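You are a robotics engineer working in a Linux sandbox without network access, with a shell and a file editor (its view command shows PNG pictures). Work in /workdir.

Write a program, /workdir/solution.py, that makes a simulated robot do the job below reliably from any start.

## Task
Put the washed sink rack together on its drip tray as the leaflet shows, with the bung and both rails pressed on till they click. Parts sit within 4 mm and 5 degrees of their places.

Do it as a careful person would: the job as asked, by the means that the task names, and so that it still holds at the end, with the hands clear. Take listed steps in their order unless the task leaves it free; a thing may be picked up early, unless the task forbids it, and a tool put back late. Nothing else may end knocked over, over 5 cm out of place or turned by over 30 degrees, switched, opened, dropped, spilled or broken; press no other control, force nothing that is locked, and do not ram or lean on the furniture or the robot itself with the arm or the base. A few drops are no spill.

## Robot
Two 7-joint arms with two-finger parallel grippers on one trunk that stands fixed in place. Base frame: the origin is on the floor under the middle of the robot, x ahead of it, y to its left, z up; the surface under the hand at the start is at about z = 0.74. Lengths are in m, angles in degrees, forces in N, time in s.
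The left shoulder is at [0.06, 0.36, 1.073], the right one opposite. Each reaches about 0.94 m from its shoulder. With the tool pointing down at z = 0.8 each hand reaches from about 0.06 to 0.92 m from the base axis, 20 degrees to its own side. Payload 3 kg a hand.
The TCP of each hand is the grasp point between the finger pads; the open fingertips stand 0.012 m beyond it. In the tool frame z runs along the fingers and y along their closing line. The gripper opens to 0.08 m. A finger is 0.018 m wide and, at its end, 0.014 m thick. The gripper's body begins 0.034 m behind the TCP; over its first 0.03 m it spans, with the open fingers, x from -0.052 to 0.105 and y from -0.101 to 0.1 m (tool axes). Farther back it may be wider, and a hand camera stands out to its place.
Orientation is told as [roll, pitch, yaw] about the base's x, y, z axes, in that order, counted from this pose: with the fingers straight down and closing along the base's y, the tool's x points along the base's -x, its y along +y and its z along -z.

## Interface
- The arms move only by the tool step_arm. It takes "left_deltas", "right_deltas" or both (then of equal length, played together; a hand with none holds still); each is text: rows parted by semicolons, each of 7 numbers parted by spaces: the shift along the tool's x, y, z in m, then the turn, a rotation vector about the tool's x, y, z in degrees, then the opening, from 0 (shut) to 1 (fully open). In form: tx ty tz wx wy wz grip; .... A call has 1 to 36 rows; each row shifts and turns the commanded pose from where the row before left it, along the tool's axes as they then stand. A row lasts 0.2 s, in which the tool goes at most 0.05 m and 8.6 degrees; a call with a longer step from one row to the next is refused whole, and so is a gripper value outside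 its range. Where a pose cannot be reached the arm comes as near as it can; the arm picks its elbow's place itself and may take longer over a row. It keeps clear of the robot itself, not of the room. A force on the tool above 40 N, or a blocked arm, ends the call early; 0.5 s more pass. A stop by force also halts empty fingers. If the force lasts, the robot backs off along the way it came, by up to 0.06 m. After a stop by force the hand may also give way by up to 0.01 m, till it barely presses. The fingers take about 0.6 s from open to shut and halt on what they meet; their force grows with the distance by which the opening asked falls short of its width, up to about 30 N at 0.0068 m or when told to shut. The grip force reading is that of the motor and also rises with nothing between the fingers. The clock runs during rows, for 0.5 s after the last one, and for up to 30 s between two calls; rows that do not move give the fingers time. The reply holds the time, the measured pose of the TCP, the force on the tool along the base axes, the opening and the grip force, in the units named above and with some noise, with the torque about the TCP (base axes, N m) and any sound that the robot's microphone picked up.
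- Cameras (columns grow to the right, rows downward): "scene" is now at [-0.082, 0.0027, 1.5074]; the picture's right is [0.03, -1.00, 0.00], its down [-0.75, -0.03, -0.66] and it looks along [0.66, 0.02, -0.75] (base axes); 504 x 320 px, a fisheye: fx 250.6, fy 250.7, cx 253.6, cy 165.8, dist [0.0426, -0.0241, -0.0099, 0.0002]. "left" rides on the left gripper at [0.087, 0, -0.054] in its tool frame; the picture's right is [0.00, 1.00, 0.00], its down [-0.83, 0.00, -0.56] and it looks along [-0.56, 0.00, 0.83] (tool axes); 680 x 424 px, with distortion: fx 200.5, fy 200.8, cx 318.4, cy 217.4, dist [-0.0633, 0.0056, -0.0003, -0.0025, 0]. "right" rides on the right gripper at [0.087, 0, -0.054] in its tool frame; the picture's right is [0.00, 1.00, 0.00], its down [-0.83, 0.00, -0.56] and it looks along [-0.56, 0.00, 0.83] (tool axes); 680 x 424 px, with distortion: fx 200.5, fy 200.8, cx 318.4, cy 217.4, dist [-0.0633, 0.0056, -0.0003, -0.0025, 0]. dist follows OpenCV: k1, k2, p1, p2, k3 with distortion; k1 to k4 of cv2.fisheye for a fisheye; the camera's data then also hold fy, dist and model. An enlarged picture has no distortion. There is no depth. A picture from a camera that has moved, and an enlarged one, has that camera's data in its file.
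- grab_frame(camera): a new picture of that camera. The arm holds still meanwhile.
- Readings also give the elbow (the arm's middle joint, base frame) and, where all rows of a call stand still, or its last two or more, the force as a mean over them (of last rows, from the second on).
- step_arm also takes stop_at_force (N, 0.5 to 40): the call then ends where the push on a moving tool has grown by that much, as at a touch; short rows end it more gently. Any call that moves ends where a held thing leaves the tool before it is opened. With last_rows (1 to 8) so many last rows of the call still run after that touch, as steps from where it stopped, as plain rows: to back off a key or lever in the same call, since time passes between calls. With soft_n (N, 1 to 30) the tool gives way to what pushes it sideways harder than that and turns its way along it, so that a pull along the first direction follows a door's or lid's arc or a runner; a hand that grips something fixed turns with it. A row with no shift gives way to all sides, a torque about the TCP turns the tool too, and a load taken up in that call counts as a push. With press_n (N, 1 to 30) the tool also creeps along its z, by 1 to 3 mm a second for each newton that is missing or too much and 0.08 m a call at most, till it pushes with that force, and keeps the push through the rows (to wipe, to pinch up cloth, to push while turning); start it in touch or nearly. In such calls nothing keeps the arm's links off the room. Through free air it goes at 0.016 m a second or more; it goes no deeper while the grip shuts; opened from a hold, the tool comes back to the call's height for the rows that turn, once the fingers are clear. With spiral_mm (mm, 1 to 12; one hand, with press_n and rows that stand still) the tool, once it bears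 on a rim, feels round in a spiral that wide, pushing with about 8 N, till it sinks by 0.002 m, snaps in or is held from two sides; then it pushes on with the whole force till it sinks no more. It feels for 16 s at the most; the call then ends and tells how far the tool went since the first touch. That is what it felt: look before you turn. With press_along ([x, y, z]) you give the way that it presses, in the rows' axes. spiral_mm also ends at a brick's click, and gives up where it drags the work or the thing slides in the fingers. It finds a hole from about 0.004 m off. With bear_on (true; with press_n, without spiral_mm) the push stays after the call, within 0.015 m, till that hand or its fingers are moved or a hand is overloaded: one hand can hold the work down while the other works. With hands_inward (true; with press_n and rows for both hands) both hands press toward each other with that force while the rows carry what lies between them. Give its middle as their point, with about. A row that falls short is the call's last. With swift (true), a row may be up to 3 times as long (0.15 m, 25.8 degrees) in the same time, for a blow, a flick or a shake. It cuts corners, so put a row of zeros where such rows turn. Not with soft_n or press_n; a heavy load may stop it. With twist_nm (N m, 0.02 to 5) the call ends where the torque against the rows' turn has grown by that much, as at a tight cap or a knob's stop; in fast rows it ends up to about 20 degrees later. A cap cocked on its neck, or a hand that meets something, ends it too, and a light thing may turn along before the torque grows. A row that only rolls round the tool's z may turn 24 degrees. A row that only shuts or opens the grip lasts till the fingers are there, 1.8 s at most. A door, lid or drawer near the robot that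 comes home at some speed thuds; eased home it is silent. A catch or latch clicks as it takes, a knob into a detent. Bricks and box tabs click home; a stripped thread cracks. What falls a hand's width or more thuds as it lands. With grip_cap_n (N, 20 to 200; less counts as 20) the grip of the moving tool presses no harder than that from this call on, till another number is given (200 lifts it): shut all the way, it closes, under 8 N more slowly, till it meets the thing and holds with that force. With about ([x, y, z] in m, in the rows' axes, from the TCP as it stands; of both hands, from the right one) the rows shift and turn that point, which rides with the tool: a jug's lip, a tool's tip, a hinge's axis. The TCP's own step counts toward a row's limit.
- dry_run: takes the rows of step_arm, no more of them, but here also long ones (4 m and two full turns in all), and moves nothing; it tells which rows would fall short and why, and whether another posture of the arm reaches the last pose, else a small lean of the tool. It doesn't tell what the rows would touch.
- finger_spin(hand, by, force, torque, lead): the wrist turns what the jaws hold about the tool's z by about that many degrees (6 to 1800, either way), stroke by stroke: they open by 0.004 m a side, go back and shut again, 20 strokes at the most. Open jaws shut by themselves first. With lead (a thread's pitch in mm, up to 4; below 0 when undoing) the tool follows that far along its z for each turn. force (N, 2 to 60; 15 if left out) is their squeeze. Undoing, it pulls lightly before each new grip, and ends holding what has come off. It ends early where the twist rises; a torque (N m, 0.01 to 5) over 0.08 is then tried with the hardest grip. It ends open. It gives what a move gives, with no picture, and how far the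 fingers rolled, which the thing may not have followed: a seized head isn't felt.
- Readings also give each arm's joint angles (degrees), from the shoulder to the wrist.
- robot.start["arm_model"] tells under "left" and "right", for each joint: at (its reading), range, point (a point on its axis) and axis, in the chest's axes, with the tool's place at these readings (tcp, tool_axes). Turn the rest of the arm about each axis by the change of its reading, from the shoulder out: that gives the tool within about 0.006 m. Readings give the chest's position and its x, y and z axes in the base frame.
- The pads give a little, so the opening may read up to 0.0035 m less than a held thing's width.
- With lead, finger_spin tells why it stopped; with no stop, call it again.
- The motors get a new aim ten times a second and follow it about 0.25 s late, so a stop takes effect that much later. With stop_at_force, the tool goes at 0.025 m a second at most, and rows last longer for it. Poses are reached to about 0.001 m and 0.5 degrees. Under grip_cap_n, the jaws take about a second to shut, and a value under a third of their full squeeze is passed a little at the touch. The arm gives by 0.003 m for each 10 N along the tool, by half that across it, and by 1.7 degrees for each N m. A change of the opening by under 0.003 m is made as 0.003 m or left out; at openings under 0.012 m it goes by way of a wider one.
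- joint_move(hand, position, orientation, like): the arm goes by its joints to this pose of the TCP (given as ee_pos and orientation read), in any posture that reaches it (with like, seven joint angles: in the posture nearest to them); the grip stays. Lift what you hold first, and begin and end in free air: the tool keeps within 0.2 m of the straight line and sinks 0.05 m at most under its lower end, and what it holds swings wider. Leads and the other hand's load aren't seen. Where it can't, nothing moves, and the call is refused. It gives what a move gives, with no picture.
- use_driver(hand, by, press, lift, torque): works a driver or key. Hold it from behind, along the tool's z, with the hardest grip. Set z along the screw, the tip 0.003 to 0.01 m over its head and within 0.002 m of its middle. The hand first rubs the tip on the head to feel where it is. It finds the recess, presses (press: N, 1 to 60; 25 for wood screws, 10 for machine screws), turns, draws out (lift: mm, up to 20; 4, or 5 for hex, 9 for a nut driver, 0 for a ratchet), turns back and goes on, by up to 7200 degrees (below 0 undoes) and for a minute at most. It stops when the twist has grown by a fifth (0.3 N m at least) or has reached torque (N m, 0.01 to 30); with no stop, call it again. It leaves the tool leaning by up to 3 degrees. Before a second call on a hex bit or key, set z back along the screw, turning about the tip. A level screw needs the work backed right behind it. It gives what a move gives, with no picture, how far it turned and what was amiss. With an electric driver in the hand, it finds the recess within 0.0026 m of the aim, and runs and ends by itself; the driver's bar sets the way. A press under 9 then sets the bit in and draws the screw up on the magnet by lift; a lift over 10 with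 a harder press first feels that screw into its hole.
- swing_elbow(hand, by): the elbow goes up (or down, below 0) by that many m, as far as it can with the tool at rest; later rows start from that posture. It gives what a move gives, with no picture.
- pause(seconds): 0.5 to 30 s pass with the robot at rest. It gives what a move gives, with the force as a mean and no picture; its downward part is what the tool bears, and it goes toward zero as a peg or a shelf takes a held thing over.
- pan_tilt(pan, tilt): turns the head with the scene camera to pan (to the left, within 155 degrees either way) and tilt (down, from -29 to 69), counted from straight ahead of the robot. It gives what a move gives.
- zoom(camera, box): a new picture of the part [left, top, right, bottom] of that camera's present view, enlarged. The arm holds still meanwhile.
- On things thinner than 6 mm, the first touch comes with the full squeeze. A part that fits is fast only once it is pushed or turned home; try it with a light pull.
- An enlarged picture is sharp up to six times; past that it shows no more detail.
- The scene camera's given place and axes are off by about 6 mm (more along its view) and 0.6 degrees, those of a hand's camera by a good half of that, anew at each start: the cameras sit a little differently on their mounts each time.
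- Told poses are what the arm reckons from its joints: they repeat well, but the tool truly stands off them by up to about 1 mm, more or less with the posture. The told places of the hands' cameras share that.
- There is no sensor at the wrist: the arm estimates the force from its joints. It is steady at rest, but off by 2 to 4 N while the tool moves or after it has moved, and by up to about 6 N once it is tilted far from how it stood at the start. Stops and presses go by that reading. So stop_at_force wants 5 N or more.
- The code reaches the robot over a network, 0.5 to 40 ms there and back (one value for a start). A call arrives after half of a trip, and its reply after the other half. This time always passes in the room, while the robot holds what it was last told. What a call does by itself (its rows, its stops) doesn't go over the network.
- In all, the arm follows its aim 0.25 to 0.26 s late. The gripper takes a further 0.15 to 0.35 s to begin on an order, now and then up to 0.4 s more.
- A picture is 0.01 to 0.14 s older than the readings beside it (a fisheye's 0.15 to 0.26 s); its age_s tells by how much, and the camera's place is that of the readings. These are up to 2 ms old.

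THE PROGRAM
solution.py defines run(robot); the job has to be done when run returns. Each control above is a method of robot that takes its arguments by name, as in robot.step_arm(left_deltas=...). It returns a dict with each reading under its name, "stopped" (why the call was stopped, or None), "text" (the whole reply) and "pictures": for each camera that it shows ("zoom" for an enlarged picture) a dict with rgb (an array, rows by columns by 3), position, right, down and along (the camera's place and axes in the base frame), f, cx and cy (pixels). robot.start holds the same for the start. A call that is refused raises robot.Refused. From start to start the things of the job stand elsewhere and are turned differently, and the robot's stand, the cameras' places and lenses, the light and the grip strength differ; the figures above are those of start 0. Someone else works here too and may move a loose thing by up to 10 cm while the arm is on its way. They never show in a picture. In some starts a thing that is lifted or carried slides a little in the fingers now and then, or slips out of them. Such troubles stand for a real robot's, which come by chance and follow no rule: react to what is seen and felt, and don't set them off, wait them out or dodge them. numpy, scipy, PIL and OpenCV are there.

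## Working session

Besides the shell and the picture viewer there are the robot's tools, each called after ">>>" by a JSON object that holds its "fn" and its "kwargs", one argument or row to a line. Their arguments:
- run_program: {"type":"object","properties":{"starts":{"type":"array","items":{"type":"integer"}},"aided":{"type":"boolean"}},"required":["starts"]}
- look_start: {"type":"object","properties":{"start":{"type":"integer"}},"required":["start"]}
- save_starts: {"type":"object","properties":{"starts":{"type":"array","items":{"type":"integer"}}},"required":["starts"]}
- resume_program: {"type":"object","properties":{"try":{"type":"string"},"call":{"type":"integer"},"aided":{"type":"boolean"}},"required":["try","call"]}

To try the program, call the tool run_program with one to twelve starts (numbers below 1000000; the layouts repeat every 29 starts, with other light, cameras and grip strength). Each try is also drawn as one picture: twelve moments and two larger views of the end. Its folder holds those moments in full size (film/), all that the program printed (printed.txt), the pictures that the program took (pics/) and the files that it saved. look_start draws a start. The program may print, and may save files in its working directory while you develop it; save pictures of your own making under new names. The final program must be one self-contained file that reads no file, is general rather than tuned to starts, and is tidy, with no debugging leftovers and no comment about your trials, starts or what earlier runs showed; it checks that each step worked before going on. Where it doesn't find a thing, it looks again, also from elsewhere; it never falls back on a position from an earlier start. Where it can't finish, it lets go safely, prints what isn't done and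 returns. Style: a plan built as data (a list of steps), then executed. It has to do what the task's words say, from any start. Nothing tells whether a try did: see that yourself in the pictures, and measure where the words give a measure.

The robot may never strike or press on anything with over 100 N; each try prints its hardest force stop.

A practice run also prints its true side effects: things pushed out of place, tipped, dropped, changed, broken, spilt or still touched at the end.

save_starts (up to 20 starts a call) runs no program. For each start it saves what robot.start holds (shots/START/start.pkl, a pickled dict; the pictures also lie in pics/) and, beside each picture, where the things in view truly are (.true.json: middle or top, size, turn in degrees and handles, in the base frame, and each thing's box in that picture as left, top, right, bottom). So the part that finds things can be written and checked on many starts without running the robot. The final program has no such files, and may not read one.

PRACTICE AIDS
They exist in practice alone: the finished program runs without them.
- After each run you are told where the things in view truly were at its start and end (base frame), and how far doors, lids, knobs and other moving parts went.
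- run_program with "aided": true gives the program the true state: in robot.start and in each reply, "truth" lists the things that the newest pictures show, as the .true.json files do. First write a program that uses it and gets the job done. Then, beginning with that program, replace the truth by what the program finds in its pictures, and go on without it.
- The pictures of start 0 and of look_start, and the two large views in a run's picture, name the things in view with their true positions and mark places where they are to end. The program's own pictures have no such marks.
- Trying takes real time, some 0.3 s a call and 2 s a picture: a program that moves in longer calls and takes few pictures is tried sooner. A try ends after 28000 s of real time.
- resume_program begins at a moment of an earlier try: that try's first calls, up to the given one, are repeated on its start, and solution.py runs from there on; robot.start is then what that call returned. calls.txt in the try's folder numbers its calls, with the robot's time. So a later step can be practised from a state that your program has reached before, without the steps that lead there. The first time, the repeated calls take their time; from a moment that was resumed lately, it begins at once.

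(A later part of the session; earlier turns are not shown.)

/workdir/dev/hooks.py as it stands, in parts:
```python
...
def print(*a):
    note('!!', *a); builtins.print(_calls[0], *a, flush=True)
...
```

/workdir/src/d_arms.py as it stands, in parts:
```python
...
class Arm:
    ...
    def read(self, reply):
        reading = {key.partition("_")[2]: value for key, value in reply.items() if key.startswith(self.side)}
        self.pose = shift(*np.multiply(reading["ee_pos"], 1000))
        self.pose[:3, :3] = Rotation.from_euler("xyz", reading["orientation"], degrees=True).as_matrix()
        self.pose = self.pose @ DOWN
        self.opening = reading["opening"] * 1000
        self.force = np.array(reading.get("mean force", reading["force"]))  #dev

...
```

View /tmp/m.png

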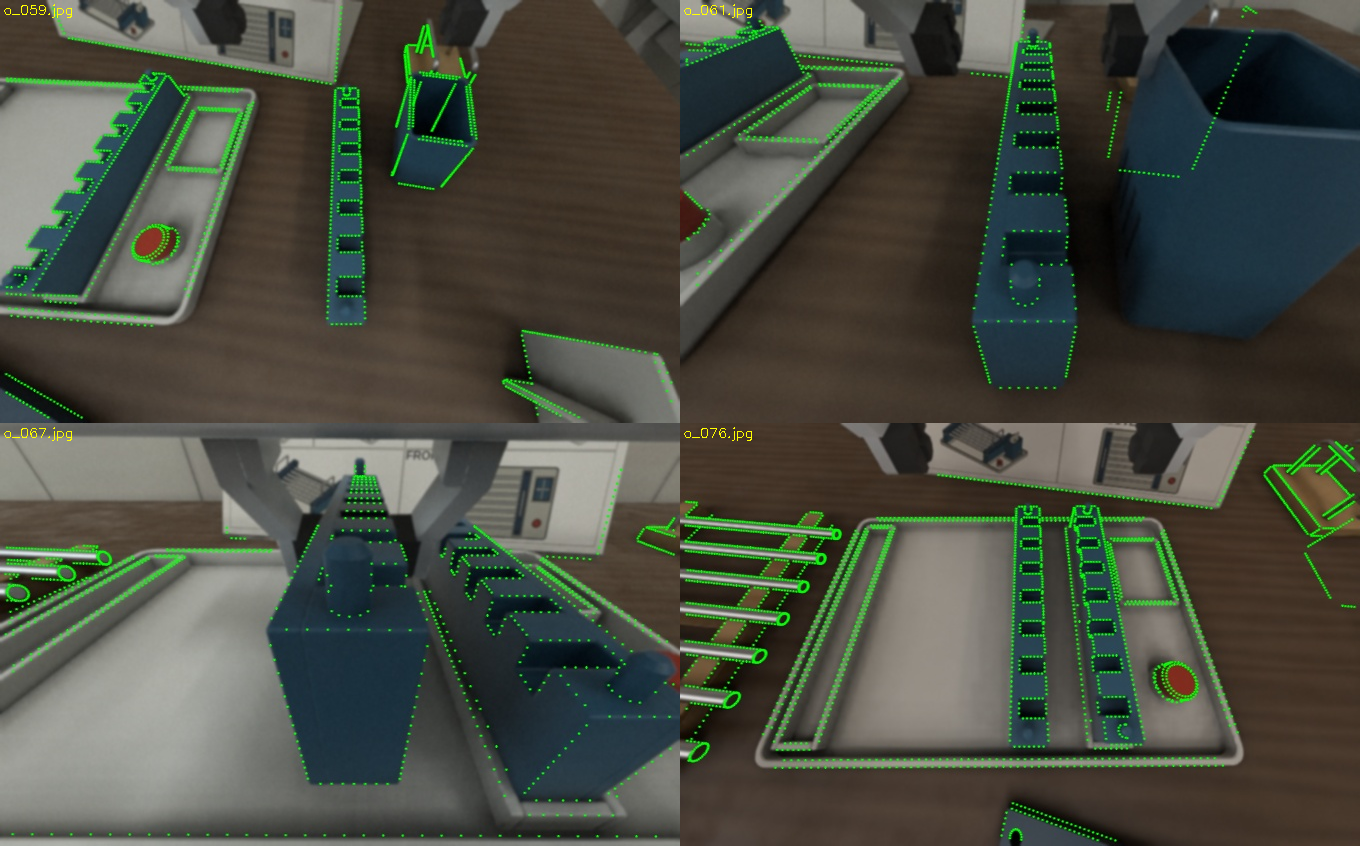

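```bash
cd /workdir; for r in 0 1 2; do grep -h "LOST\|RETRY\|SPIRAL\|again\|STOPPED\|FINGER\|make room" runs/020_start$r/notes.txt | cut -c1-110 | sed "s/^/s$r /"; done; grep -v "sees" runs/020_start0/notes.txt | awk '$1>=258 && $1<=292' | cut -c1-130;  grep -v "sees" runs/020_start2/notes.txt | awk '$1>=288 && $1<=312'| cut -c1-130; grep "^29[0-5] " runs/020_start2/track.txt; grep -A1 "^29[1-4] " runs/020_start2/replies.txt | grep -o "right_ee_pos.*right_elbow\|head pan.*" | cut -c1-400 | tail -4
python3 - <<'E'
import re,glob,numpy as np
D=[]
for f in glob.glob('/workdir/runs/020_*/track.txt'):
    L=open(f).read().split('\n')[:-1]
    for a,b in zip(L,L[1:]):
        if "'stop_at_force': 12" in b:
            g=lambda l:[np.array(x.split(),float) for x in re.findall(r'\[(.*?)\]',l)]
            D.append(np.r_[g(a)[1],g(b)[1]])
D=np.array(D); print(len(D),'rms before',np.sqrt((D**2).mean(0)).round(2),'diff',np.sqrt(((D[:,3:]-D[:,:3])**2).mean(0)).round(2))
E
```

```text
s0 57 make room holder 5.3 2.03 0.02
s0 273 SPIRAL
s1 212 SPIRAL
s1 233 SPIRAL
s1 234 STOPPED stopped in row 2 (left hand): it sank and bears again, or is held from two sides; the commanded po
s2 323 SPIRAL
263 before take [-0.   0.4 -0.   0.  -0.   0. ] 0.77 125
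266 gripped 5.3 [ 0.4 -1.1  0.2  0.3  0.2 -0.3] [ 0.8 -1.6  3.6]
269 in hand [ 1.4  1.5 -0.  -1.9  1.  -1.5] 0.82 91
269 rack [-1.5  0.   1. ] 0.02 [767.5  99.8] 0.69 299
269 base [-0.4  0.1 -0.2] 0.0 0.82 126
271 down [ 0.2 -0.  11.4] [ 0.  -0.5  2.2]
272 down [-0.3  0.3 10.7] [-0.7  1.7  2.3]
273 in hand [ 0.1  0.3 -0.1  0.9  0.1 -0.7] 0.89 73
273 down [-0.5 -0.7 10.7] [-0.7  1.7  2.3]
273 SPIRAL
275 down [-4.6  2.3  0.3] [ 2.1 -1.3 12.5]
280 rack [ 1.8 -2.6  0.7] -0.24 [769.6  97.3] 0.7 299
280 after [-0.2  3.7 -0.3 -4.   0.1  1.9] 0.8 62
280 !! left hoop: the hoop does not sit in its place
281 take hoop left 0.1 [-0.  0. 68.] [ 2.5 -4.   0.   0. ] [ 0.5  0.  -0.   0. ]
287 before take [ 0.  -0.1 -0.   0.   0.1 -0.9] 0.62 134
291 gripped 5.3 [ 0.4  0.1  0.9 -0.1  0.2  0.1] [-0.5  0.3  1.1]
291 in hand [ 0.7 -0.2  0.2  0.   0.5 -0.2] 0.7 92
291 rack [ 1.6 -2.4  0. ] 0.03 [776.   97.5] 0.75 311
291 base [-0.2 -0.1  0. ] -0.03 0.79 109
294 !! right hoop: the right arm does not get where it should
297 in hand [ 1.4 -0.1  0.4  0.2  1.1  0. ] 0.67 93
300 !! right hoop: the right arm does not get where it should
304 in hand [ 0.3  0.1  0.1 -0.4  0.2 -0. ] 0.74 94
306 set down [-0.7 -0.1  6.8  0.1  0.2 -0.1] [1.6 0.6 1.4]
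309 take hoop right 0.9 [-0.4  0.  68. ] [19.   2.6 -7.6  0. ] [ 0.4  0.1 -8.   0. ]
290 right [ 1.9 -0.7  1.4] [ 0.4 -0.1 -0.2] [-0.1 -0.   0.1] {} False
292 right [  1.9 -14.3  -9.2] [0.7 0.1 3.6] [0.1 0.2 0.4] {} False
293 right [-0.7 -0.1 -3.6] [ 0.8 -0.1  3.3] [ 0.  -0.3 -0.2] {} False
294 right [-0.8  0.1 -3.3] [0.7 0.3 3.2] [-0.1 -0.4 -0.2] {} False
295 right [  77.3 -343.9  -49.8] [-2.2 -0.5 -9.7] [-0.1  0.4 -0.1] {} False
right_ee_pos: [0.7774, 0.0174, 0.8821] right_orientation: [0.1, -8.7, 0.2] right_force: [1.6, -0.2, 8.4] right_mean force: [1.62, -0.13, 8.26] right_moment: [0.07, 0.3, 0.0] right_opening: 0.005 right_grip_force: 41.2 right_joint angles: [22.3, 59.6, 11.2, 56.1, -16.0, 57.8, 34.9] right_elbow
head pan, tilt: [25.0, 67.8]
right_ee_pos: [0.7773, 0.0178, 0.882] right_orientation: [0.0, -8.8, 0.2] right_force: [1.4, 0.1, 12.1] right_mean force: [1.5, 0.07, 12.04] right_moment: [-0.06, 0.1, 0.05] right_opening: 0.005 right_grip_force: 41.4 right_joint angles: [22.4, 59.7, 11.1, 56.0, -16.1, 57.9, 35.0] right_elbow
head pan, tilt: [25.0, 67.8]
64 rms before [0.61 0.47 0.72 0.61 0.55 0.64] diff [0.38 0.33 0.35]
```

```bash
cd /workdir && ls && wc -l src/* && cat src/a_poses.py src/b_shapes.py
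```

```text
dev
old
pics
runs
shots
solution.py
src
start0
   89 src/a_poses.py
  258 src/b_shapes.py
  319 src/c_seeing.py
  144 src/d_arms.py
   99 src/e_planning.py
  230 src/f_scene.py
  360 src/g_job.py
 1499 total
"""Puts the sink rack together on its drip tray, in the leaflet's order.

Every part has a small solid model. The hand cameras find the parts by colour and
locate them by fitting the models' edges; a part is located once more in the fingers,
together with its seat, just before it goes in. Lengths are in mm, angles in degrees,
and a pose is a 4x4 matrix in the robot's base frame.
"""
import itertools
import re
from dataclasses import dataclass

import cv2
import numpy as np
from scipy.optimize import least_squares
from scipy.spatial.transform import Rotation

# ---------------------------------------------------------------------------- poses

X, Y, Z = np.eye(3)
NONE = np.zeros(3)
inv = np.linalg.inv
norm = np.linalg.norm


def twist(six):
    """The pose with this shift and rotation vector."""
    pose = np.eye(4)
    pose[:3, :3] = cv2.Rodrigues(np.radians(np.asarray(six[3:], float)))[0]
    pose[:3, 3] = six[:3]
    return pose


def untwist(pose):
    return np.r_[pose[:3, 3], Rotation.from_matrix(pose[:3, :3]).as_rotvec(degrees=True)]


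def shift(x=0.0, y=0.0, z=0.0):
    return twist([x, y, z, 0, 0, 0])


def spin(axis, degrees, about=NONE):
    return shift(*about) @ twist([0, 0, 0, *(axis * degrees)]) @ shift(*np.negative(about))


def moved(pose, points):
    return np.asarray(points) @ pose[:3, :3].T + pose[:3, 3]


def unit(vectors):
    return vectors / np.maximum(norm(vectors, axis=-1, keepdims=True), 1e-9)


def heading(pose):
    return np.degrees(np.arctan2(pose[1, 0], pose[0, 0]))


def upright_at(pose):
    return shift(*pose[:3, 3]) @ spin(Z, heading(pose))


def spread_out(points, count):
    """Indices of `count` points that lie far from each other."""
    chosen, gap = [], norm(points - points.mean(0), axis=1)
    for _ in range(min(count, len(points))):
        chosen.append(gap.argmax())
        to_new = norm(points - points[chosen[-1]], axis=1)
        gap = to_new if len(chosen) == 1 else np.minimum(gap, to_new)
    return np.array(chosen)


def box_gaps(points, boxes):
    """Signed distance from each point to each box (rows of low corner, high corner)."""
    over = np.maximum(boxes[:, :3] - points[:, None], points[:, None] - boxes[:, 3:])
    return norm(np.maximum(over, 0), axis=2) + np.minimum(over.max(2), 0)


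def behind_boxes(points, eye, boxes, pose, grow):
    """Which points the boxes, grown a little and placed at `pose`, hide from `eye`."""
    local = moved(inv(pose), points)
    ray = moved(inv(pose), eye) - local
    ray[np.abs(ray) < 1e-6] = 1e-6
    low = (boxes[:, :3] - grow - local[:, None]) / ray[:, None]
    high = (boxes[:, 3:] + grow - local[:, None]) / ray[:, None]
    enter, leave = np.minimum(low, high).max(2), np.maximum(low, high).min(2)
    return ((enter < leave) & (leave > 0) & (enter < 1)).any(1)


DOWN = spin(Y, 180)
HALF_TURN = spin(Z, 180)

# --------------------------------------------------------------------------- shapes
# A shape's origin is the middle of its foot (a rod's: of its axis), x runs along it.

TABLE = 740.0
TRAY_FLOOR, POCKET_TOP = 4.0, 15.6
LEFT_POCKET, RIGHT_POCKET = (0, 150), (0, -80)
HOLDER_POCKET, DRAIN = (45, -137), (-60, -137)
END_HEIGHT, NOTCH_PITCH, NOTCH_DEPTH, NOTCH_BACK = 50.0, 26.0, 11.0, 6.5
RAIL_HEIGHT, ROD_HALF, ROD_RADIUS = 14.0, 121.0, 5.0
REST_PITCH, BLOCK_PITCH = 32.0, 40.0


class Shape:
    """Edges that a camera can see, probes that show its colour, and boxes that take up room."""

    def __init__(self, colour, spacing=3.0):
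        self.colour, self.spacing = colour, spacing
        self.rows, self.boxes, self.probes = [], [], []

    def line(self, start, end, face, other_face, radius=0.0):
        """An edge between two faces, given by their normals."""
        start, way = np.array(start, float), np.subtract(end, start)
        count = max(2, int(norm(way) / self.spacing))
        for share in (np.arange(count) + 1) / (count + 1):
            self.rows.append(np.r_[start + share * way, unit(way), face, other_face, radius])

    def tube(self, start, end, radius):
        """The two outlines of a cylinder."""
        for side in (1, -1):
            self.line(start, end, NONE, NONE, side * radius)

    def ring(self, centre, radius, cap, outward, axis=Z, count=24):
        """A round edge; `cap` and `outward` give the signs of its two faces' normals."""
        for angle in np.arange(count) * 2 * np.pi / count:
            spoke = np.cos(angle) * Y + np.sin(angle) * np.cross(axis, Y)
            self.rows.append(np.r_[centre + radius * spoke, np.cross(axis, spoke),
                                   cap * axis, outward * spoke, 0])

    def frame(self, centre, half_x, half_y, cap, outward, corner=0.0):
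        """A level rectangle of edges."""
        for side in (1, -1):
            for along, across, length, width in ((X, Y, half_x, half_y), (Y, X, half_y, half_x)):
                middle, arm = centre + side * width * across, (length - corner) * along
                self.line(middle - arm, middle + arm, cap * Z, outward * side * across)

    def posts(self, half_x, half_y, top):
        for i, j in itertools.product((1, -1), repeat=2):
            self.line((i * half_x, j * half_y, 0), (i * half_x, j * half_y, top), i * X, j * Y)

    def box(self, xs, ys, zs):
        self.boxes.append([min(xs), min(ys), min(zs), max(xs), max(ys), max(zs)])

    def block(self, half_x, half_y, top):
        self.frame(top * Z, half_x, half_y, 1, 1)
        self.frame(NONE, half_x, half_y, -1, 1)
        self.posts(half_x, half_y, top)
        self.box((-half_x, half_x), (-half_y, half_y), (0, top))

    def pocket(self, centre, half_x, half_y, wall, top, corner=1.0):
        """Four walls round an opening."""
        x, y = centre
        self.frame(np.r_[x, y, top], half_x, half_y, 1, -1, corner)
        self.frame(np.r_[x, y, top], half_x + wall, half_y + wall, 1, 1, corner)
        for side in (1, -1):
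            self.box((x + side * half_x, x + side * (half_x + wall)), (y - half_y, y + half_y), (0, top))
            self.box((x - half_x, x + half_x), (y + side * half_y, y + side * (half_y + wall)), (0, top))

    def finish(self):
        rows, self.boxes = np.array(self.rows), np.array(self.boxes, float)
        self.points, self.tangents, self.radii = rows[:, :3], rows[:, 3:6], rows[:, 12]
        self.faces = rows[:, 6:12].reshape(-1, 2, 3)
        clouds = []
        for box in self.boxes:
            axes = [np.linspace(a, b, 2 + int((b - a) / (5 if b - a < 260 else 10)))
                    for a, b in zip(box[:3], box[3:])]
            clouds.append(np.stack(np.meshgrid(*axes), -1).reshape(-1, 3))
        cloud = np.concatenate(clouds)
        self.cloud = cloud[box_gaps(cloud, self.boxes).min(1) > -0.01]
        self.low, self.high = self.cloud.min(0), self.cloud.max(0)
        self.middle = (self.low + self.high) / 2
        self.corners = np.array(list(itertools.product(*zip(self.low, self.high))))
        inner = self.cloud - np.clip((self.cloud - self.middle) * 0.3, -3, 3)
        self.probes = np.array(self.probes) if self.probes else inner[spread_out(inner, 28)]
        return self


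def tray_shape():
    shape = Shape("white", 5)
    shape.pocket((0, 0), 108, 171, 4, 17.7, corner=14)
    shape.box((-108, 108), (-171, 171), (0, TRAY_FLOOR))
    shape.spacing = 4
    shape.pocket(LEFT_POCKET, 98.65, 12.6, 3.8, POCKET_TOP)
    shape.pocket(RIGHT_POCKET, 98.65, 12.6, 3.8, POCKET_TOP)
    shape.pocket(HOLDER_POCKET, 35.6, 25.6, 2.85, POCKET_TOP)
    shape.ring(np.r_[DRAIN, POCKET_TOP], 14, 1, 1)
    shape.ring(np.r_[DRAIN, POCKET_TOP], 9.4, 1, -1)
    shape.box(np.add(DRAIN[0], (-10, 10)), np.add(DRAIN[1], (-10, 10)), (0, POCKET_TOP))
    return shape


def end_shape():
    """Its notches are open toward +y."""
    shape, top, floor = Shape("blue"), END_HEIGHT - 0.3, END_HEIGHT - NOTCH_DEPTH
    length, side, back = 97.9, 11.9, -NOTCH_BACK
    shape.frame(NONE, length, side, -1, 1)
    shape.posts(length, side, top)
    shape.line((-length, -side, top), (length, -side, top), Z, -Y)
    shape.box((-length, length), (-side, side), (0, floor))
    shape.box((-length, length), (-side, back), (floor, top))
    cuts = [-length, *(i * NOTCH_PITCH + half for i in range(-3, 4) for half in (-5.5, 5.5)), length]
    for a, b in zip(cuts[::2], cuts[1::2]):
        shape.line((a, side, top), (b, side, top), Z, Y)
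        shape.box((a, b), (-side, side), (floor, top))
    for a, b in zip(cuts[1::2], cuts[2::2]):
        shape.line((a, back, top), (b, back, top), Z, Y)
        shape.line((a, side, floor), (b, side, floor), Z, Y)
        for x, face in ((a, X), (b, -X)):
            shape.line((x, back, top), (x, side, top), Z, face)
            shape.line((x, side, floor), (x, side, top), Y, face)
    for way in (1, -1):
        shape.line((way * length, -side, top), (way * length, side, top), Z, way * X)
        shape.tube((way * 91, 0, top), (way * 91, 0, top + 8), 3.35)
        shape.ring(np.r_[way * 91, 0, top], 3.35, 0, 1, count=12)
        shape.box((way * 88.6, way * 93.4), (-2.4, 2.4), (top, top + 10))
    return shape


def rail_shape():
    shape = Shape("blue")
    shape.block(100, 12.03, RAIL_HEIGHT)
    for x, radius in ((91, 3.7), (-91, 3.7), (39, 3.33), (-39, 3.33)):
        shape.ring(np.r_[x, 0, RAIL_HEIGHT], radius, 1, 0, count=20)
    return shape


def holder_shape():
    shape = Shape("blue")
    shape.pocket((0, 0), 32, 22, 3, 89.2, corner=5)
    shape.frame(NONE, 35, 25, -1, 1, corner=5)
    shape.box((-32, 32), (-22, 22), (0, 3))
    for i, j in itertools.product((1, -1), repeat=2):
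        shape.tube((i * 30, j * 20, 2), (i * 30, j * 20, 86), 5)
    return shape


def divider_shape():
    shape = Shape("white")
    shape.block(31, 1.6, 104.5)
    shape.block(1.6, 21.1, 85)
    return shape


def bung_shape():
    shape = Shape("red", 1.5)
    shape.ring(25 * Z, 11, 1, 0, count=32)
    shape.ring(22.8 * Z, 13, 1, 1, count=32)
    shape.ring(8.7 * Z, 13, -1, 1, count=32)
    shape.ring(0.5 * Z, 8.7, -1, 1)
    shape.tube(8.7 * Z, 22.8 * Z, 13)
    shape.tube(1 * Z, 8 * Z, 8.85)
    for half_x, half_y in ((12, 5), (9.2, 9.2), (5, 12)):
        shape.box((-half_x, half_x), (-half_y, half_y), (8.7, 24.5))
    shape.box((-6, 6), (-6, 6), (0, 8.7))
    return shape


def hoop_shape():
    shape = Shape("steel", 2)
    shape.tube((-29, 0, 65), (29, 0, 65), 2.97)
    shape.box((-35, 35), (-2.1, 2.1), (62.9, 67.1))
    for way in (1, -1):
        shape.tube((way * 39, 0, 1), (way * 39, 0, 55), 2.97)
        shape.ring(np.r_[way * 39, 0, 0.3], 2.9, -1, 1)
        shape.box((way * 36.9, way * 41.1), (-2.1, 2.1), (0, 61))
    return shape


def rod_shape():
    shape = Shape("steel")
    shape.tube(-ROD_HALF * X, ROD_HALF * X, ROD_RADIUS)
    for way in (1, -1):
        shape.ring(way * (ROD_HALF - 0.2) * X, ROD_RADIUS, way, 1, axis=X, count=32)
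    for half_y, half_z in ((4.6, 1.9), (1.9, 4.6)):
        shape.box((-ROD_HALF, ROD_HALF), (-half_y, half_y), (-half_z, half_z))
    return shape


def block_shape():
    """The wooden block that the hoops stand in."""
    shape = Shape("wood")
    shape.block(55, 35, 15.5)
    return shape


def rest_shape():
    """The notched wooden rest that the rods lie on."""
    shape = Shape("wood", 4)
    cuts = [-124, *(i * REST_PITCH + half for i in range(-3, 4) for half in (-5.4, 5.4)), 124]
    for y in (80, -80):
        shape.frame(y * Y, 124, 10, 0, 1)
        shape.box((-124, 124), (y - 10, y + 10), (0, 14))
        for a, b in zip(cuts[::2], cuts[1::2]):
            shape.frame(np.r_[(a + b) / 2, y, 18.7], (b - a) / 2, 10, 1, 1)
            shape.box((a, b), (y - 10, y + 10), (14, 18.7))
            shape.probes += [((a + b) / 2, y + aside, 18.7) for aside in (-5, 5)]
    shape.box((-10, 10), (-70, 70), (0, 5.5))
    return shape


def leaflet_shape():
    shape = Shape("white", 6)
    shape.line((0, -210, 0), (0, 210, 0), -X, NONE)
    for y in (210, -210):
        shape.line((0, y, 0), (0, y, 200), -X, NONE)
    shape.box((0, 2), (-210, 210), (0, 290))
    shape.probes = [(0, y, z) for y in range(-200, 201, 25) for z in (5, 30)]
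    return shape


SHAPES = {make.__name__.removesuffix("_shape"): make().finish() for make in (
    tray_shape, end_shape, rail_shape, holder_shape, divider_shape, bung_shape,
    hoop_shape, rod_shape, block_shape, rest_shape, leaflet_shape)}

HAND_BODY = np.array([
    [-20, -100, -48, 20, 100, -35], [-30, -102, -112, 30, 102, -48], [-62, -62, -280, 62, 62, -112],
    [-55, -18, -88, -28, 18, -46], [72, -14, -88, 110, 14, -50], [25, -6, -105, 75, 6, -66]], float)


def finger_boxes(opening):
    """The room that the fingers take up, in the tool's frame."""
    boxes = []
    for half_x, inner, outer, low, high in ((9, 0, 14.3, -9, 11), (11, 4, 20, -17, -9), (12.5, 8, 25.5, -35, -17)):
        boxes.append([-half_x, opening / 2 + inner, low, half_x, opening / 2 + outer, high])
        boxes.append([-half_x, -opening / 2 - outer, low, half_x, -opening / 2 - inner, high])
    return np.array(boxes)


@dataclass(eq=False)
class Thing:
    kind: str
    pose: np.ndarray

    @property
    def shape(self):
        return SHAPES[self.kind]

    @property
    def middle(self):
        return moved(self.pose, self.shape.middle)

    @property
    def corners(self):
        return moved(self.pose, self.shape.corners)

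    @property
    def cloud(self):
        return moved(self.pose, self.shape.cloud)
```

```bash
cd /workdir && cat src/c_seeing.py src/d_arms.py
```

```text
# --------------------------------------------------------------------------- seeing

class Picture:
    """An undistorted picture of a hand's camera."""

    def __init__(self, shot, arm):
        self.rgb = cv2.GaussianBlur(shot["rgb"].astype(np.float32), (0, 0), 0.9)
        self.told_focus, self.centre = shot["f"], np.array([shot["cx"], shot["cy"]])
        self.size = np.array(self.rgb.shape[1::-1])
        self.arm, self.hand = arm, np.r_[HAND_BODY[:1], finger_boxes(arm.opening)]
        self.tool = camera_pose(shot) @ inv(arm.told_mount)
        self.tool[:3, 3] = arm.pose[:3, 3]
        self.maps = {}

    @property
    def camera(self):
        return self.tool @ self.arm.mount

    @property
    def focus(self):
        return self.told_focus * self.arm.zoom

    def pixels(self, points):
        local = moved(inv(self.camera), points)
        return self.centre + self.focus * local[..., :2] / np.maximum(local[..., 2:], 1.0)

    def inside(self, pixels, margin=0):
        return ((pixels >= margin) & (pixels <= self.size - 1 - margin)).all(-1)

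    def lookup(self, image, points, outside, *channel):
        pixels = self.pixels(points)
        column, row = np.moveaxis(np.clip(pixels + 0.5, 0, self.size - 1).astype(int), -1, 0)
        return np.where(self.inside(pixels), image[(row, column, *channel)], outside)

    def behind_hand(self, points):
        return behind_boxes(points, self.camera[:3, 3], self.hand, self.tool, 2.5)

    def mask(self, boxes, pose):
        """The pixels that these boxes cover."""
        mask = np.zeros(self.rgb.shape[:2], np.uint8)
        for box in boxes:
            corners = moved(pose, list(itertools.product(*zip(box[:3] - 2, box[3:] + 2))))
            outline = np.clip(self.pixels(corners), -3e4, 3e4).astype(np.int32)
            cv2.fillConvexPoly(mask, cv2.convexHull(outline), 1)
        return mask > 0

    def tint(self, colour):
        """How well each pixel fits a colour, judged against the table's; undecided on the hand."""
        if colour not in self.maps:
            logs = np.log((self.rgb + 6) / (self.arm.table_colour + 6))
            red, blue, light = logs[..., 0] - logs[..., 1], logs[..., 2] - logs[..., 1], logs[..., 1]
            cold = blue - red
            margins = {"blue": [(cold - 0.5) / 0.06],
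                       "red": [(red - 0.35) / 0.06],
                       "wood": [(-cold - 0.1) / 0.04, (0.3 - red) / 0.05, (light + 0.1) / 0.1],
                       "white": [(cold - 0.15) / 0.04, (0.55 - cold) / 0.05, (light - 0.15) / 0.1],
                       "steel": [(cold - 0.15) / 0.05, (0.55 - cold) / 0.05]}[colour]
            fits = 0.5 + 0.5 * np.tanh(np.min(margins, axis=0))
            self.maps[colour] = np.where(self.mask(self.hand, self.tool), 0.45, fits).astype(np.float32)
        return self.maps[colour]

    def unexplained(self, colour, known):
        """The tint, undecided where a known thing accounts for it or may hide it."""
        tint = self.tint(colour).copy()
        for thing in known:
            covered = self.mask(thing.shape.boxes, thing.pose)
            tint[covered] = 0.45 if thing.shape.colour == colour else np.maximum(tint[covered], 0.45)
        return tint

    def edge_map(self, blur):
        """Nearness to an edge, for eight directions of it."""
        if blur not in self.maps:
            slope_x, slope_y = (cv2.Sobel(self.rgb, -1, *order) / 8 for order in ((1, 0), (0, 1)))
            whole, layers = np.sqrt((slope_x ** 2 + slope_y ** 2).sum(2)), []
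            disc = cv2.getStructuringElement(cv2.MORPH_ELLIPSE, (2 * blur - 1,) * 2)
            for angle in np.arange(8) * np.pi / 8:
                slope = norm(slope_y * np.cos(angle) - slope_x * np.sin(angle), axis=2)
                strength = (slope / (whole + 1e-3)) ** 6 * slope ** 2 / (slope ** 2 + (4 * np.median(whole)) ** 2)
                layers.append(cv2.GaussianBlur(cv2.dilate(strength, disc), (0, 0), blur / 2))
            self.maps[blur] = np.dstack(layers)
        return self.maps[blur]


def model_edges(thing, picture, others):
    """The thing's edge points that the picture should show, and the way across each."""
    shape, eye, turn = thing.shape, picture.camera[:3, 3], thing.pose[:3, :3]
    points, along = moved(thing.pose, shape.points), shape.tangents @ turn.T
    across = np.cross(along, points - eye)
    apart = np.maximum(norm(across, axis=1), 2 * np.abs(shape.radii) + 1e-6)
    across = unit(across)
    points = points + across * (shape.radii / np.sqrt(1 - (shape.radii / apart) ** 2))[:, None]
    sight = unit(eye - points)
    facing = ((shape.faces @ turn.T) * sight[:, None]).sum(2).max(1) > 0.1
    seen = (facing | (shape.radii != 0)) & picture.inside(picture.pixels(points), 5)
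    seen &= np.abs((along * sight).sum(1)) < 0.96
    seen[seen] = ~picture.behind_hand(points[seen])
    for other in [thing] + [other for other in others if other is not thing]:
        if seen.any():
            grow = -0.3 if other is thing else 0.7
            bounds = np.r_[other.shape.low, other.shape.high][None]
            near = seen.copy()
            near[seen] = behind_boxes(points[seen], eye, bounds, other.pose, 1)
            seen[near] = ~behind_boxes(points[near], eye, other.shape.boxes, other.pose, grow)
    return points[seen], along[seen], across[seen]


def edge_offers(picture, points, along, across, reach):
    """For each point the strongest edges within `reach` across it: offsets, weights, mm per pixel."""
    pixels = picture.pixels(points)
    tangent = unit(picture.pixels(points + 0.1 * along) - pixels)
    normal = tangent[:, ::-1] * (1, -1)
    scale = ((picture.pixels(points + 0.1 * across) - pixels) * normal).sum(1) / 0.1
    normal, scale = normal * np.sign(scale)[:, None], np.abs(scale)
    span = np.minimum(reach * scale + 2, 90)
    steps = int(np.clip(2 * span.max(), 8, 70))
    ticks = np.arange(-steps, steps + 1) * (span / steps)[:, None]
    profile = 0
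    for aside in (-2, -1, 0, 1, 2):
        at = pixels[:, None] + ticks[..., None] * normal[:, None] + aside * tangent[:, None]
        profile = profile + cv2.remap(picture.rgb, at.astype(np.float32), None, cv2.INTER_CUBIC,
                                      borderMode=cv2.BORDER_REPLICATE) / 5
    tick = (span / steps)[:, None]
    slope = norm(profile[:, 2:] - profile[:, :-2], axis=2) / (2 * tick)
    before, peak, after = slope[:, :-2], slope[:, 1:-1], slope[:, 2:]
    where = ticks[:, 2:-2] + tick * (before - after) / (2 * np.minimum(before - 2 * peak + after, -1e-6))
    floor = np.clip(3 * np.quantile(slope, 0.25), 1.2, 3.0)
    weight = np.where((peak > before) & (peak >= after), peak ** 2 / (peak ** 2 + (1.3 * floor) ** 2), 0)
    weight *= (peak > floor) * (0.7 + 0.3 * peak / peak.max(1, keepdims=True).clip(1e-6))
    best = np.argsort(-weight, axis=1)[:, :8]
    return np.take_along_axis(where, best, 1) / scale[:, None], np.take_along_axis(weight, best, 1), 1 / scale


@dataclass
class Fit:
    """A move, and the share and the number of the model's edge points that the pictures bear out."""
    move: np.ndarray
    support: float = 0.0
    count: int = 0


def best_shift(slopes, offsets, weights, spread, reach):
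    """Searches all over `spread` for the move that puts the most points on edges."""
    random = np.random.default_rng(0)
    some = random.permutation(len(slopes))[:400]
    slopes, offsets, weights = slopes[some], offsets[some], weights[some]
    grid, rows = np.linspace(-reach, reach, 121), np.arange(len(some))
    travel = np.sqrt((slopes ** 2).mean(0)) + 1e-9
    moves = random.uniform(-2.2, 2.2, (4000, 6)) * spread
    moves[0] = 0
    for blur in np.geomspace(max(reach / 7, 0.5), 0.3, 5):
        table = (weights[..., None] * np.exp(-0.5 * ((grid - offsets[..., None]) / blur) ** 2)).max(1)
        table[:, [0, -1]] = 0
        cells = np.clip((moves @ slopes.T + reach) * 60 / reach + 0.5, 0, 120).astype(int)
        scores = table[rows, cells].mean(1) - 0.004 * ((moves / spread) ** 2).sum(1)
        best = moves[np.argsort(-scores)[:60]]
        noise = random.normal(size=(1440, 6)) * np.minimum(0.5 * blur / travel, 0.5 * spread)
        moves = np.r_[best, np.repeat(best, 24, axis=0) + noise]
    return best[0]


def fit(group, pictures, spread, others=(), about=None):
    """The move that lays the edges of a group of things on those in the pictures.

    `spread` tells how far off the group may be: three shifts and three turns in the frame `about`.
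    """
    about = upright_at(group[0].pose) if about is None else about
    spread = np.maximum(spread, 1e-3)
    radius = max(norm(thing.corners - about[:3, 3], axis=1).max() for thing in group)
    wide = np.clip(2.5 * np.hypot(spread[:3].max(), np.radians(spread[3:].max()) * radius), 2, 16)
    move, rest = np.zeros(6), [other for other in others if other not in group]
    for stage, reach in enumerate((wide, 2.0, 1.2)):
        trial = [Thing(thing.kind, about @ twist(move) @ inv(about) @ thing.pose) for thing in group]
        parts = []
        for picture, thing in itertools.product(pictures, trial):
            points, along, across = model_edges(thing, picture, trial + rest)
            if len(points):
                way = across @ about[:3, :3]
                slopes = np.c_[way, np.radians(np.cross(moved(inv(about), points) - move[:3], way))]
                parts.append((slopes, *edge_offers(picture, points, along, across, reach)))
        if sum(len(part[0]) for part in parts) < 12:
            return Fit(np.eye(4))
        slopes, offsets, weights, pixel = map(np.concatenate, zip(*parts))
        if stage == 0:
            move = best_shift(slopes, offsets, weights, spread, reach)
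            continue
        step = np.zeros(6)
        for blur in (0.6, 0.5, 0.4, 0.3) if stage == 1 else (0.35, 0.3, 0.25, 0.25):
            blur = np.hypot(blur, 0.45 * pixel)
            near = weights * np.exp(-0.5 * ((offsets - (slopes @ step)[:, None]) / blur[:, None]) ** 2)
            total = near.sum(1) + 1e-9
            trusted = slopes.T * total / (total + 0.25) / (1.0 + (2 * pixel) ** 2)
            pull = trusted @ ((near * offsets).sum(1) / total)
            step = np.linalg.solve(trusted @ slopes + np.diag(spread ** -2.0), pull - move / spread ** 2)
        move = move + step
    return Fit(about @ twist(move) @ inv(about), np.minimum(total, 1).mean(), len(total))


def near_or_far_fit(group, pictures, spread, others, about=None, margin=0.04):
    """The fit within `spread`, unless one farther off is better by `margin`."""
    near, far = (fit(group, pictures, spread * times, others, about) for times in (1, 3))
    return far if far.support > near.support + margin and far.count > 0.7 * near.count else near


def colour_share(thing, pictures, others=()):
    """How much of the thing's place shows its colour, where nothing else is in the way."""
    shares = []
    for picture in pictures:
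        points = moved(thing.pose, thing.shape.probes)
        seen = picture.inside(picture.pixels(points)) & ~picture.behind_hand(points)
        for other in others:
            if other is not thing:
                seen &= ~behind_boxes(points, picture.camera[:3, 3], other.shape.boxes, other.pose, 0)
        shares.extend(picture.lookup(picture.tint(thing.shape.colour), points[seen], 0))
    return np.mean(shares) if len(shares) else 0.0


def poses_by_colour(shape, pictures, area, stance, turns, known):
    """The poses in `area` (x range, y range) where the pictures show the shape's colour, with their scores."""
    size = norm(shape.high - shape.low)
    axes = [np.arange(low, high, 4.0 if size < 400 else 6.0) for low, high in area]
    places = np.stack(np.meshgrid(*axes, [0.0]), -1).reshape(-1, 3)
    core = moved(stance, shape.probes[norm(shape.probes - shape.middle, axis=1).argmin()])
    views = [(picture, picture.unexplained(shape.colour, known)) for picture in pictures]
    hits = np.array([picture.lookup(cv2.dilate(tint, np.ones((5, 5))), places + core[2] * Z, 0.45)
                     for picture, tint in views])
    places, hits = places[hits.max(0) > 0.6], hits.mean(0)[hits.max(0) > 0.6]

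    def tint_at(spots):
        return np.mean([picture.lookup(tint, places[:, None] + spots, 0.45).mean(1) for picture, tint in views], axis=0)

    # A small thing has other colours round it.
    circle = [spin(Z, turn)[:3, 0] * 0.7 * size + TABLE * Z for turn in range(0, 360, 45)]
    around = tint_at(circle) / 2 * (size < 300)
    order = np.argsort(around - hits)[:2500]
    places, around = places[order], around[order]
    poses = np.array([spin(Z, turn) @ shift(-core[0], -core[1]) @ stance for turn in turns])
    colour = np.array([tint_at(moved(pose, shape.probes)) for pose in poses]) - around
    turn_of, place_of = np.unravel_index(np.argsort(-colour.ravel())[:3000], colour.shape)
    poses = poses[turn_of]
    poses[:, :3, 3] += places[place_of]
    return poses, colour[turn_of, place_of]


def edge_scores(shape, poses, pictures):
    """For each pose, how near the shape's edges come to those in the pictures."""
    some = spread_out(shape.points, 90)
    rotate = poses[:, :3, :3].transpose(0, 2, 1)
    points, along = shape.points[some] @ rotate + poses[:, None, :3, 3], shape.tangents[some] @ rotate
    total, seen = 0, 1e-6
    for picture in pictures:
        sight = picture.camera[:3, 3] - points
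        facing = np.max([((shape.faces[some, i] @ rotate) * sight).sum(2) for i in (0, 1)], axis=0) >= 0
        outline = points - unit(np.cross(along, sight)) * shape.radii[some, None]
        way = picture.pixels(outline + along) - picture.pixels(outline)
        direction = np.round(np.arctan2(way[..., 1], way[..., 0]) * 8 / np.pi).astype(int) % 8
        blur = int(np.clip(2.2 * picture.focus / np.median(norm(sight, axis=2)), 2, 8))
        total = total + (facing * picture.lookup(picture.edge_map(blur), outline, 0.3, direction)).sum(1)
        seen = seen + facing.sum(1)
    return total / seen


def likely_poses(kind, pictures, area, stance, turns, count, known=()):
    """A few distinct poses that fit the kind's colour and edges best."""
    shape, chosen = SHAPES[kind], []
    poses, colour = poses_by_colour(shape, pictures, area, stance, turns, known)
    if len(poses):
        for pose in poses[np.argsort(-colour - edge_scores(shape, poses, pictures))]:
            if all(norm(moved(pose - other, shape.probes[:4]), axis=1).max() > 12 for other in chosen):
                chosen.append(pose)
                if len(chosen) == count:
                    break
    return chosen


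def table_colour(pictures):
    grid = np.stack(np.meshgrid(np.arange(520, 900, 6), np.arange(-550, 700, 6), [TABLE]), -1).reshape(-1, 3)
    samples = []
    for picture in pictures:
        pixels = picture.pixels(grid)
        column, row = pixels[picture.inside(pixels)].astype(int).T
        samples.extend(picture.rgb[row, column])
    samples = np.array(samples)
    warmth = np.log((samples[:, 0] + 6) / (samples[:, 2] + 6))
    return np.median(samples[warmth > np.quantile(warmth, 0.6)], axis=0)


def calibrate(arm, tray, pictures):
    """Corrects the camera's mount and focus and the tray's pose from several views; tells whether it could."""
    sightings = []
    for picture in pictures:
        found = fit([tray], [picture], np.array([3, 3, 3, 0.5, 0.5, 0.7]))
        if found.count > 150 and found.support > 0.35:
            pose = found.move @ tray.pose
            points, along, across = model_edges(Thing("tray", pose), picture, ())
            offsets, weights, pixel = edge_offers(picture, points, along, across, 1.2)
            weights *= np.exp(-0.5 * (offsets / 0.5) ** 2)
            offset = offsets[np.arange(len(points)), weights.argmax(1)]
            sightings.append((picture.tool, moved(inv(pose), points), across @ pose[:3, :3],
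                              moved(inv(picture.camera), points + offset[:, None] * across),
                              weights.max(1) / np.hypot(0.5, pixel)))
    if len(sightings) < 2:
        return False

    def tray_pose(values):
        return tray.pose @ twist([*values[7:9], 0, 0, 0, values[9]])

    def misses(values):
        result = [values[:7] / (3, 3, 3, 0.5, 0.5, 0.5, 0.005)]
        for tool, points, across, seen, weight in sightings:
            camera = inv(tray_pose(values)) @ tool @ arm.mount @ twist(values[:6])
            rays = moved(camera, seen * (1, 1, 1 + values[6]))
            result.append(((rays - points) * across).sum(1) * weight)
        return np.concatenate(result)

    values = least_squares(misses, np.zeros(10), loss="soft_l1", x_scale="jac").x
    arm.mount, arm.zoom = arm.mount @ twist(values[:6]), arm.zoom * (1 + values[6])
    tray.pose = tray_pose(values)
    return True

# ----------------------------------------------------------------------------- arms

class Trouble(Exception):
    """Something went wrong that another try may mend."""


def tool_pose(place, yaw, lean=NONE):
    """Fingers down and turned by `yaw`, then leant by a rotation vector."""
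    return twist([*place, *lean]) @ spin(Z, yaw) @ DOWN


def camera_pose(shot):
    pose = np.eye(4)
    pose[:3] = np.array([shot["right"], shot["down"], shot["along"], np.multiply(shot["position"], 1000)]).T
    return twist(untwist(pose))


class Arm:
    """One arm, with its gripper and camera."""

    def __init__(self, robot, side):
        self.robot, self.side, self.sign = robot, side, 1 if side == "left" else -1
        self.shoulder = np.array([60, 360 * self.sign, 1073])
        self.read(robot.start)
        self.aim, self.grip = self.pose, 80.0
        self.lens = robot.start["pictures"][side]
        self.mount = self.told_mount = inv(self.pose) @ camera_pose(self.lens)
        self.zoom, self.table_colour, self.clicks = 1.0, None, 0

    def read(self, reply):
        reading = {key.partition("_")[2]: value for key, value in reply.items() if key.startswith(self.side)}
        self.pose = shift(*np.multiply(reading["ee_pos"], 1000))
        self.pose[:3, :3] = Rotation.from_euler("xyz", reading["orientation"], degrees=True).as_matrix()
        self.pose = self.pose @ DOWN
        self.opening = reading["opening"] * 1000
        self.force = np.array(reading.get("mean force", reading["force"]))  #dev

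    def posture(self, pose):
        """The pose's place, yaw and lean; the yaw is counted as the wrist can reach it."""
        lean = unit(np.cross(-Z, pose[:3, 2])) * np.degrees(np.arccos(np.clip(-pose[2, 2], -1, 1)))
        yaw = heading(twist([0, 0, 0, *-lean]) @ pose @ DOWN)
        middle = self.easy_yaw(pose)
        return np.r_[pose[:3, 3], middle + (yaw - middle + 180) % 360 - 180, lean]

    def easy_yaw(self, pose):
        way = pose[:3, 3] - self.shoulder
        return np.degrees(np.arctan2(way[1], way[0])) - 45 * self.sign

    def reach_to_spare(self, pose):
        """How much farther the arm could stretch, or the wrist turn."""
        way = pose[:3, 3] - 207 * pose[:3, 2] - self.shoulder
        along = way @ pose[:3, 2]
        stretch = np.hypot(along, norm(way - along * pose[:3, 2]) - 88)
        return min(717 - stretch, 150 - abs(self.posture(pose)[3] - self.easy_yaw(pose)))

    def line(self, start, end, pace=30.0):
        """Poses from `start` to `end`, at most `pace` apart, that begin and end gently."""
        a, b = self.posture(start), self.posture(end)
        count = max(norm((b - a)[:3]) / pace, norm((b - a)[3:]) / min(7.0, pace / 2), 1e-3)
        steps = np.ones(int(np.ceil(count)))
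        if len(steps) > 1:
            steps = np.r_[0.3, steps, 0.3]
        postures = a + np.outer(np.cumsum(steps) / steps.sum(), b - a)
        return [tool_pose(row[:3], row[3], row[4:]) for row in postures]

    def follow(self, poses, **options):
        """Steps through the poses; gives the last reply."""
        for first in range(0, len(poses), 36):
            chain = [self.aim, *poses[first:first + 36]]
            steps = [untwist(inv(a) @ b) for a, b in zip(chain, chain[1:])]
            rows = [" ".join(f"{value:.6f}" for value in (*step[:3] / 1000, *step[3:], self.grip / 80)) for step in steps]
            reply = self.robot.step_arm(**{self.side + "_deltas": ";".join(rows)}, **options)
            self.read(reply)
            self.aim = chain[-1]
            with open("track.txt", "a") as o: o.write(f"{_calls[0]} {self.side} {(self.aim - chain[0])[:3, 3]} {(self.pose - self.aim)[:3, 3]} {untwist(self.pose @ inv(self.aim))[3:]} {options} {bool(reply['stopped'])}\n")  #dev
            self.clicks += bool(re.search(r"heard:.*(snap|click)", reply["text"]))
            if reply["stopped"]:
                self.aim = self.pose
                row = re.search(r"stopped in row (\d+).*on the row's line", reply["text"])
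                if row:
                    start, step = chain[int(row[1]) - 1], steps[int(row[1]) - 1]
                    share = untwist(inv(start) @ self.pose)[:3] @ step[:3] / max(step[:3] @ step[:3], 1e-6)
                    self.aim = start @ twist(step * min(share, 1))
                break
        return reply

    def go(self, *targets, pace=30.0):
        """Moves through free air, by way of all the targets."""
        for _ in range(3):
            poses = [self.aim]
            for target in targets:
                poses += self.line(poses[-1], target, pace)
            reply = self.follow(poses[1:] + poses[-1:] * 2)
            if reply["stopped"]:
                raise Trouble(f"the {self.side} arm was stopped: {reply['stopped']}")
            miss = untwist(inv(self.pose) @ self.aim)
            if norm(miss[:3]) < 2.0 and norm(miss[3:]) < 1.2:
                return
            self.aim, targets = self.pose, targets[-1:]
        raise Trouble(f"the {self.side} arm does not get where it should")

    def feel(self, target, force, pace):
        """Moves toward the target until something pushes back with this force; tells whether it did."""
        return bool(self.follow(self.line(self.aim, target, pace), stop_at_force=force)["stopped"])

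    def feel_round(self):
        """Presses down lightly and feels round in a spiral until the load sinks."""
        self.follow([self.aim] * 2, press_n=10, spiral_mm=5, press_along=[float(value) for value in -self.aim[2, :3]])
        self.aim = self.pose

        self.grip = float(np.clip(opening, 0, 80))
        self.follow([self.aim] * 3)

    def look(self, points=None):
        """An enlarged picture that shows these points, or else a wide one."""
        box = [95, 20, 545, 300]
        if points is not None:
            local = moved(inv(self.pose @ self.mount), points)
            flat = np.clip(local[:, :2] / np.maximum(local[:, 2:], 5), -1.3, 1.3)
            square = (flat ** 2).sum(1, keepdims=True)
            flat *= 1 + self.lens["dist"][0] * square + self.lens["dist"][1] * square ** 2
            pixels = np.clip(flat * self.lens["f"] + (self.lens["cx"], self.lens["cy"]), 0, (680, 424))
            half = np.clip(((np.ptp(pixels, axis=0) + 20) / (680, 424)).max(), 1 / 6, 0.75) * np.array([340, 212])
            middle = np.clip((pixels.min(0) + pixels.max(0)) / 2, half, (680, 424) - half)
            box = [int(value) for value in (*middle - half, *middle + half)]
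        shot = self.robot.zoom(camera=self.side, box=box)["pictures"]["zoom"]
        return Picture(shot, self)

    def view(self, target, distance, yaw, lean=0.0):
        """The tool's pose, leaning forward by `lean`, that has `target` amid a wide picture."""
        pose = spin(Z, yaw) @ spin(Y, -lean) @ DOWN
        middle = self.mount[:3, 3] + distance * unit(Z - 0.33 * X)
        return shift(*np.subtract(target, moved(pose, middle))) @ pose

    def over(self, spot, yaw):
        """The tool's pose, within reach, for a wide picture of the table round `spot`."""
        pose = self.view((*spot[:2], TABLE), 270, yaw)
        inward = shift(*10 * unit((self.shoulder - spot) * (1, 1, 0)))
        for _ in range(25):
            if self.reach_to_spare(pose) < 10:
                pose = inward @ pose
        return pose
```

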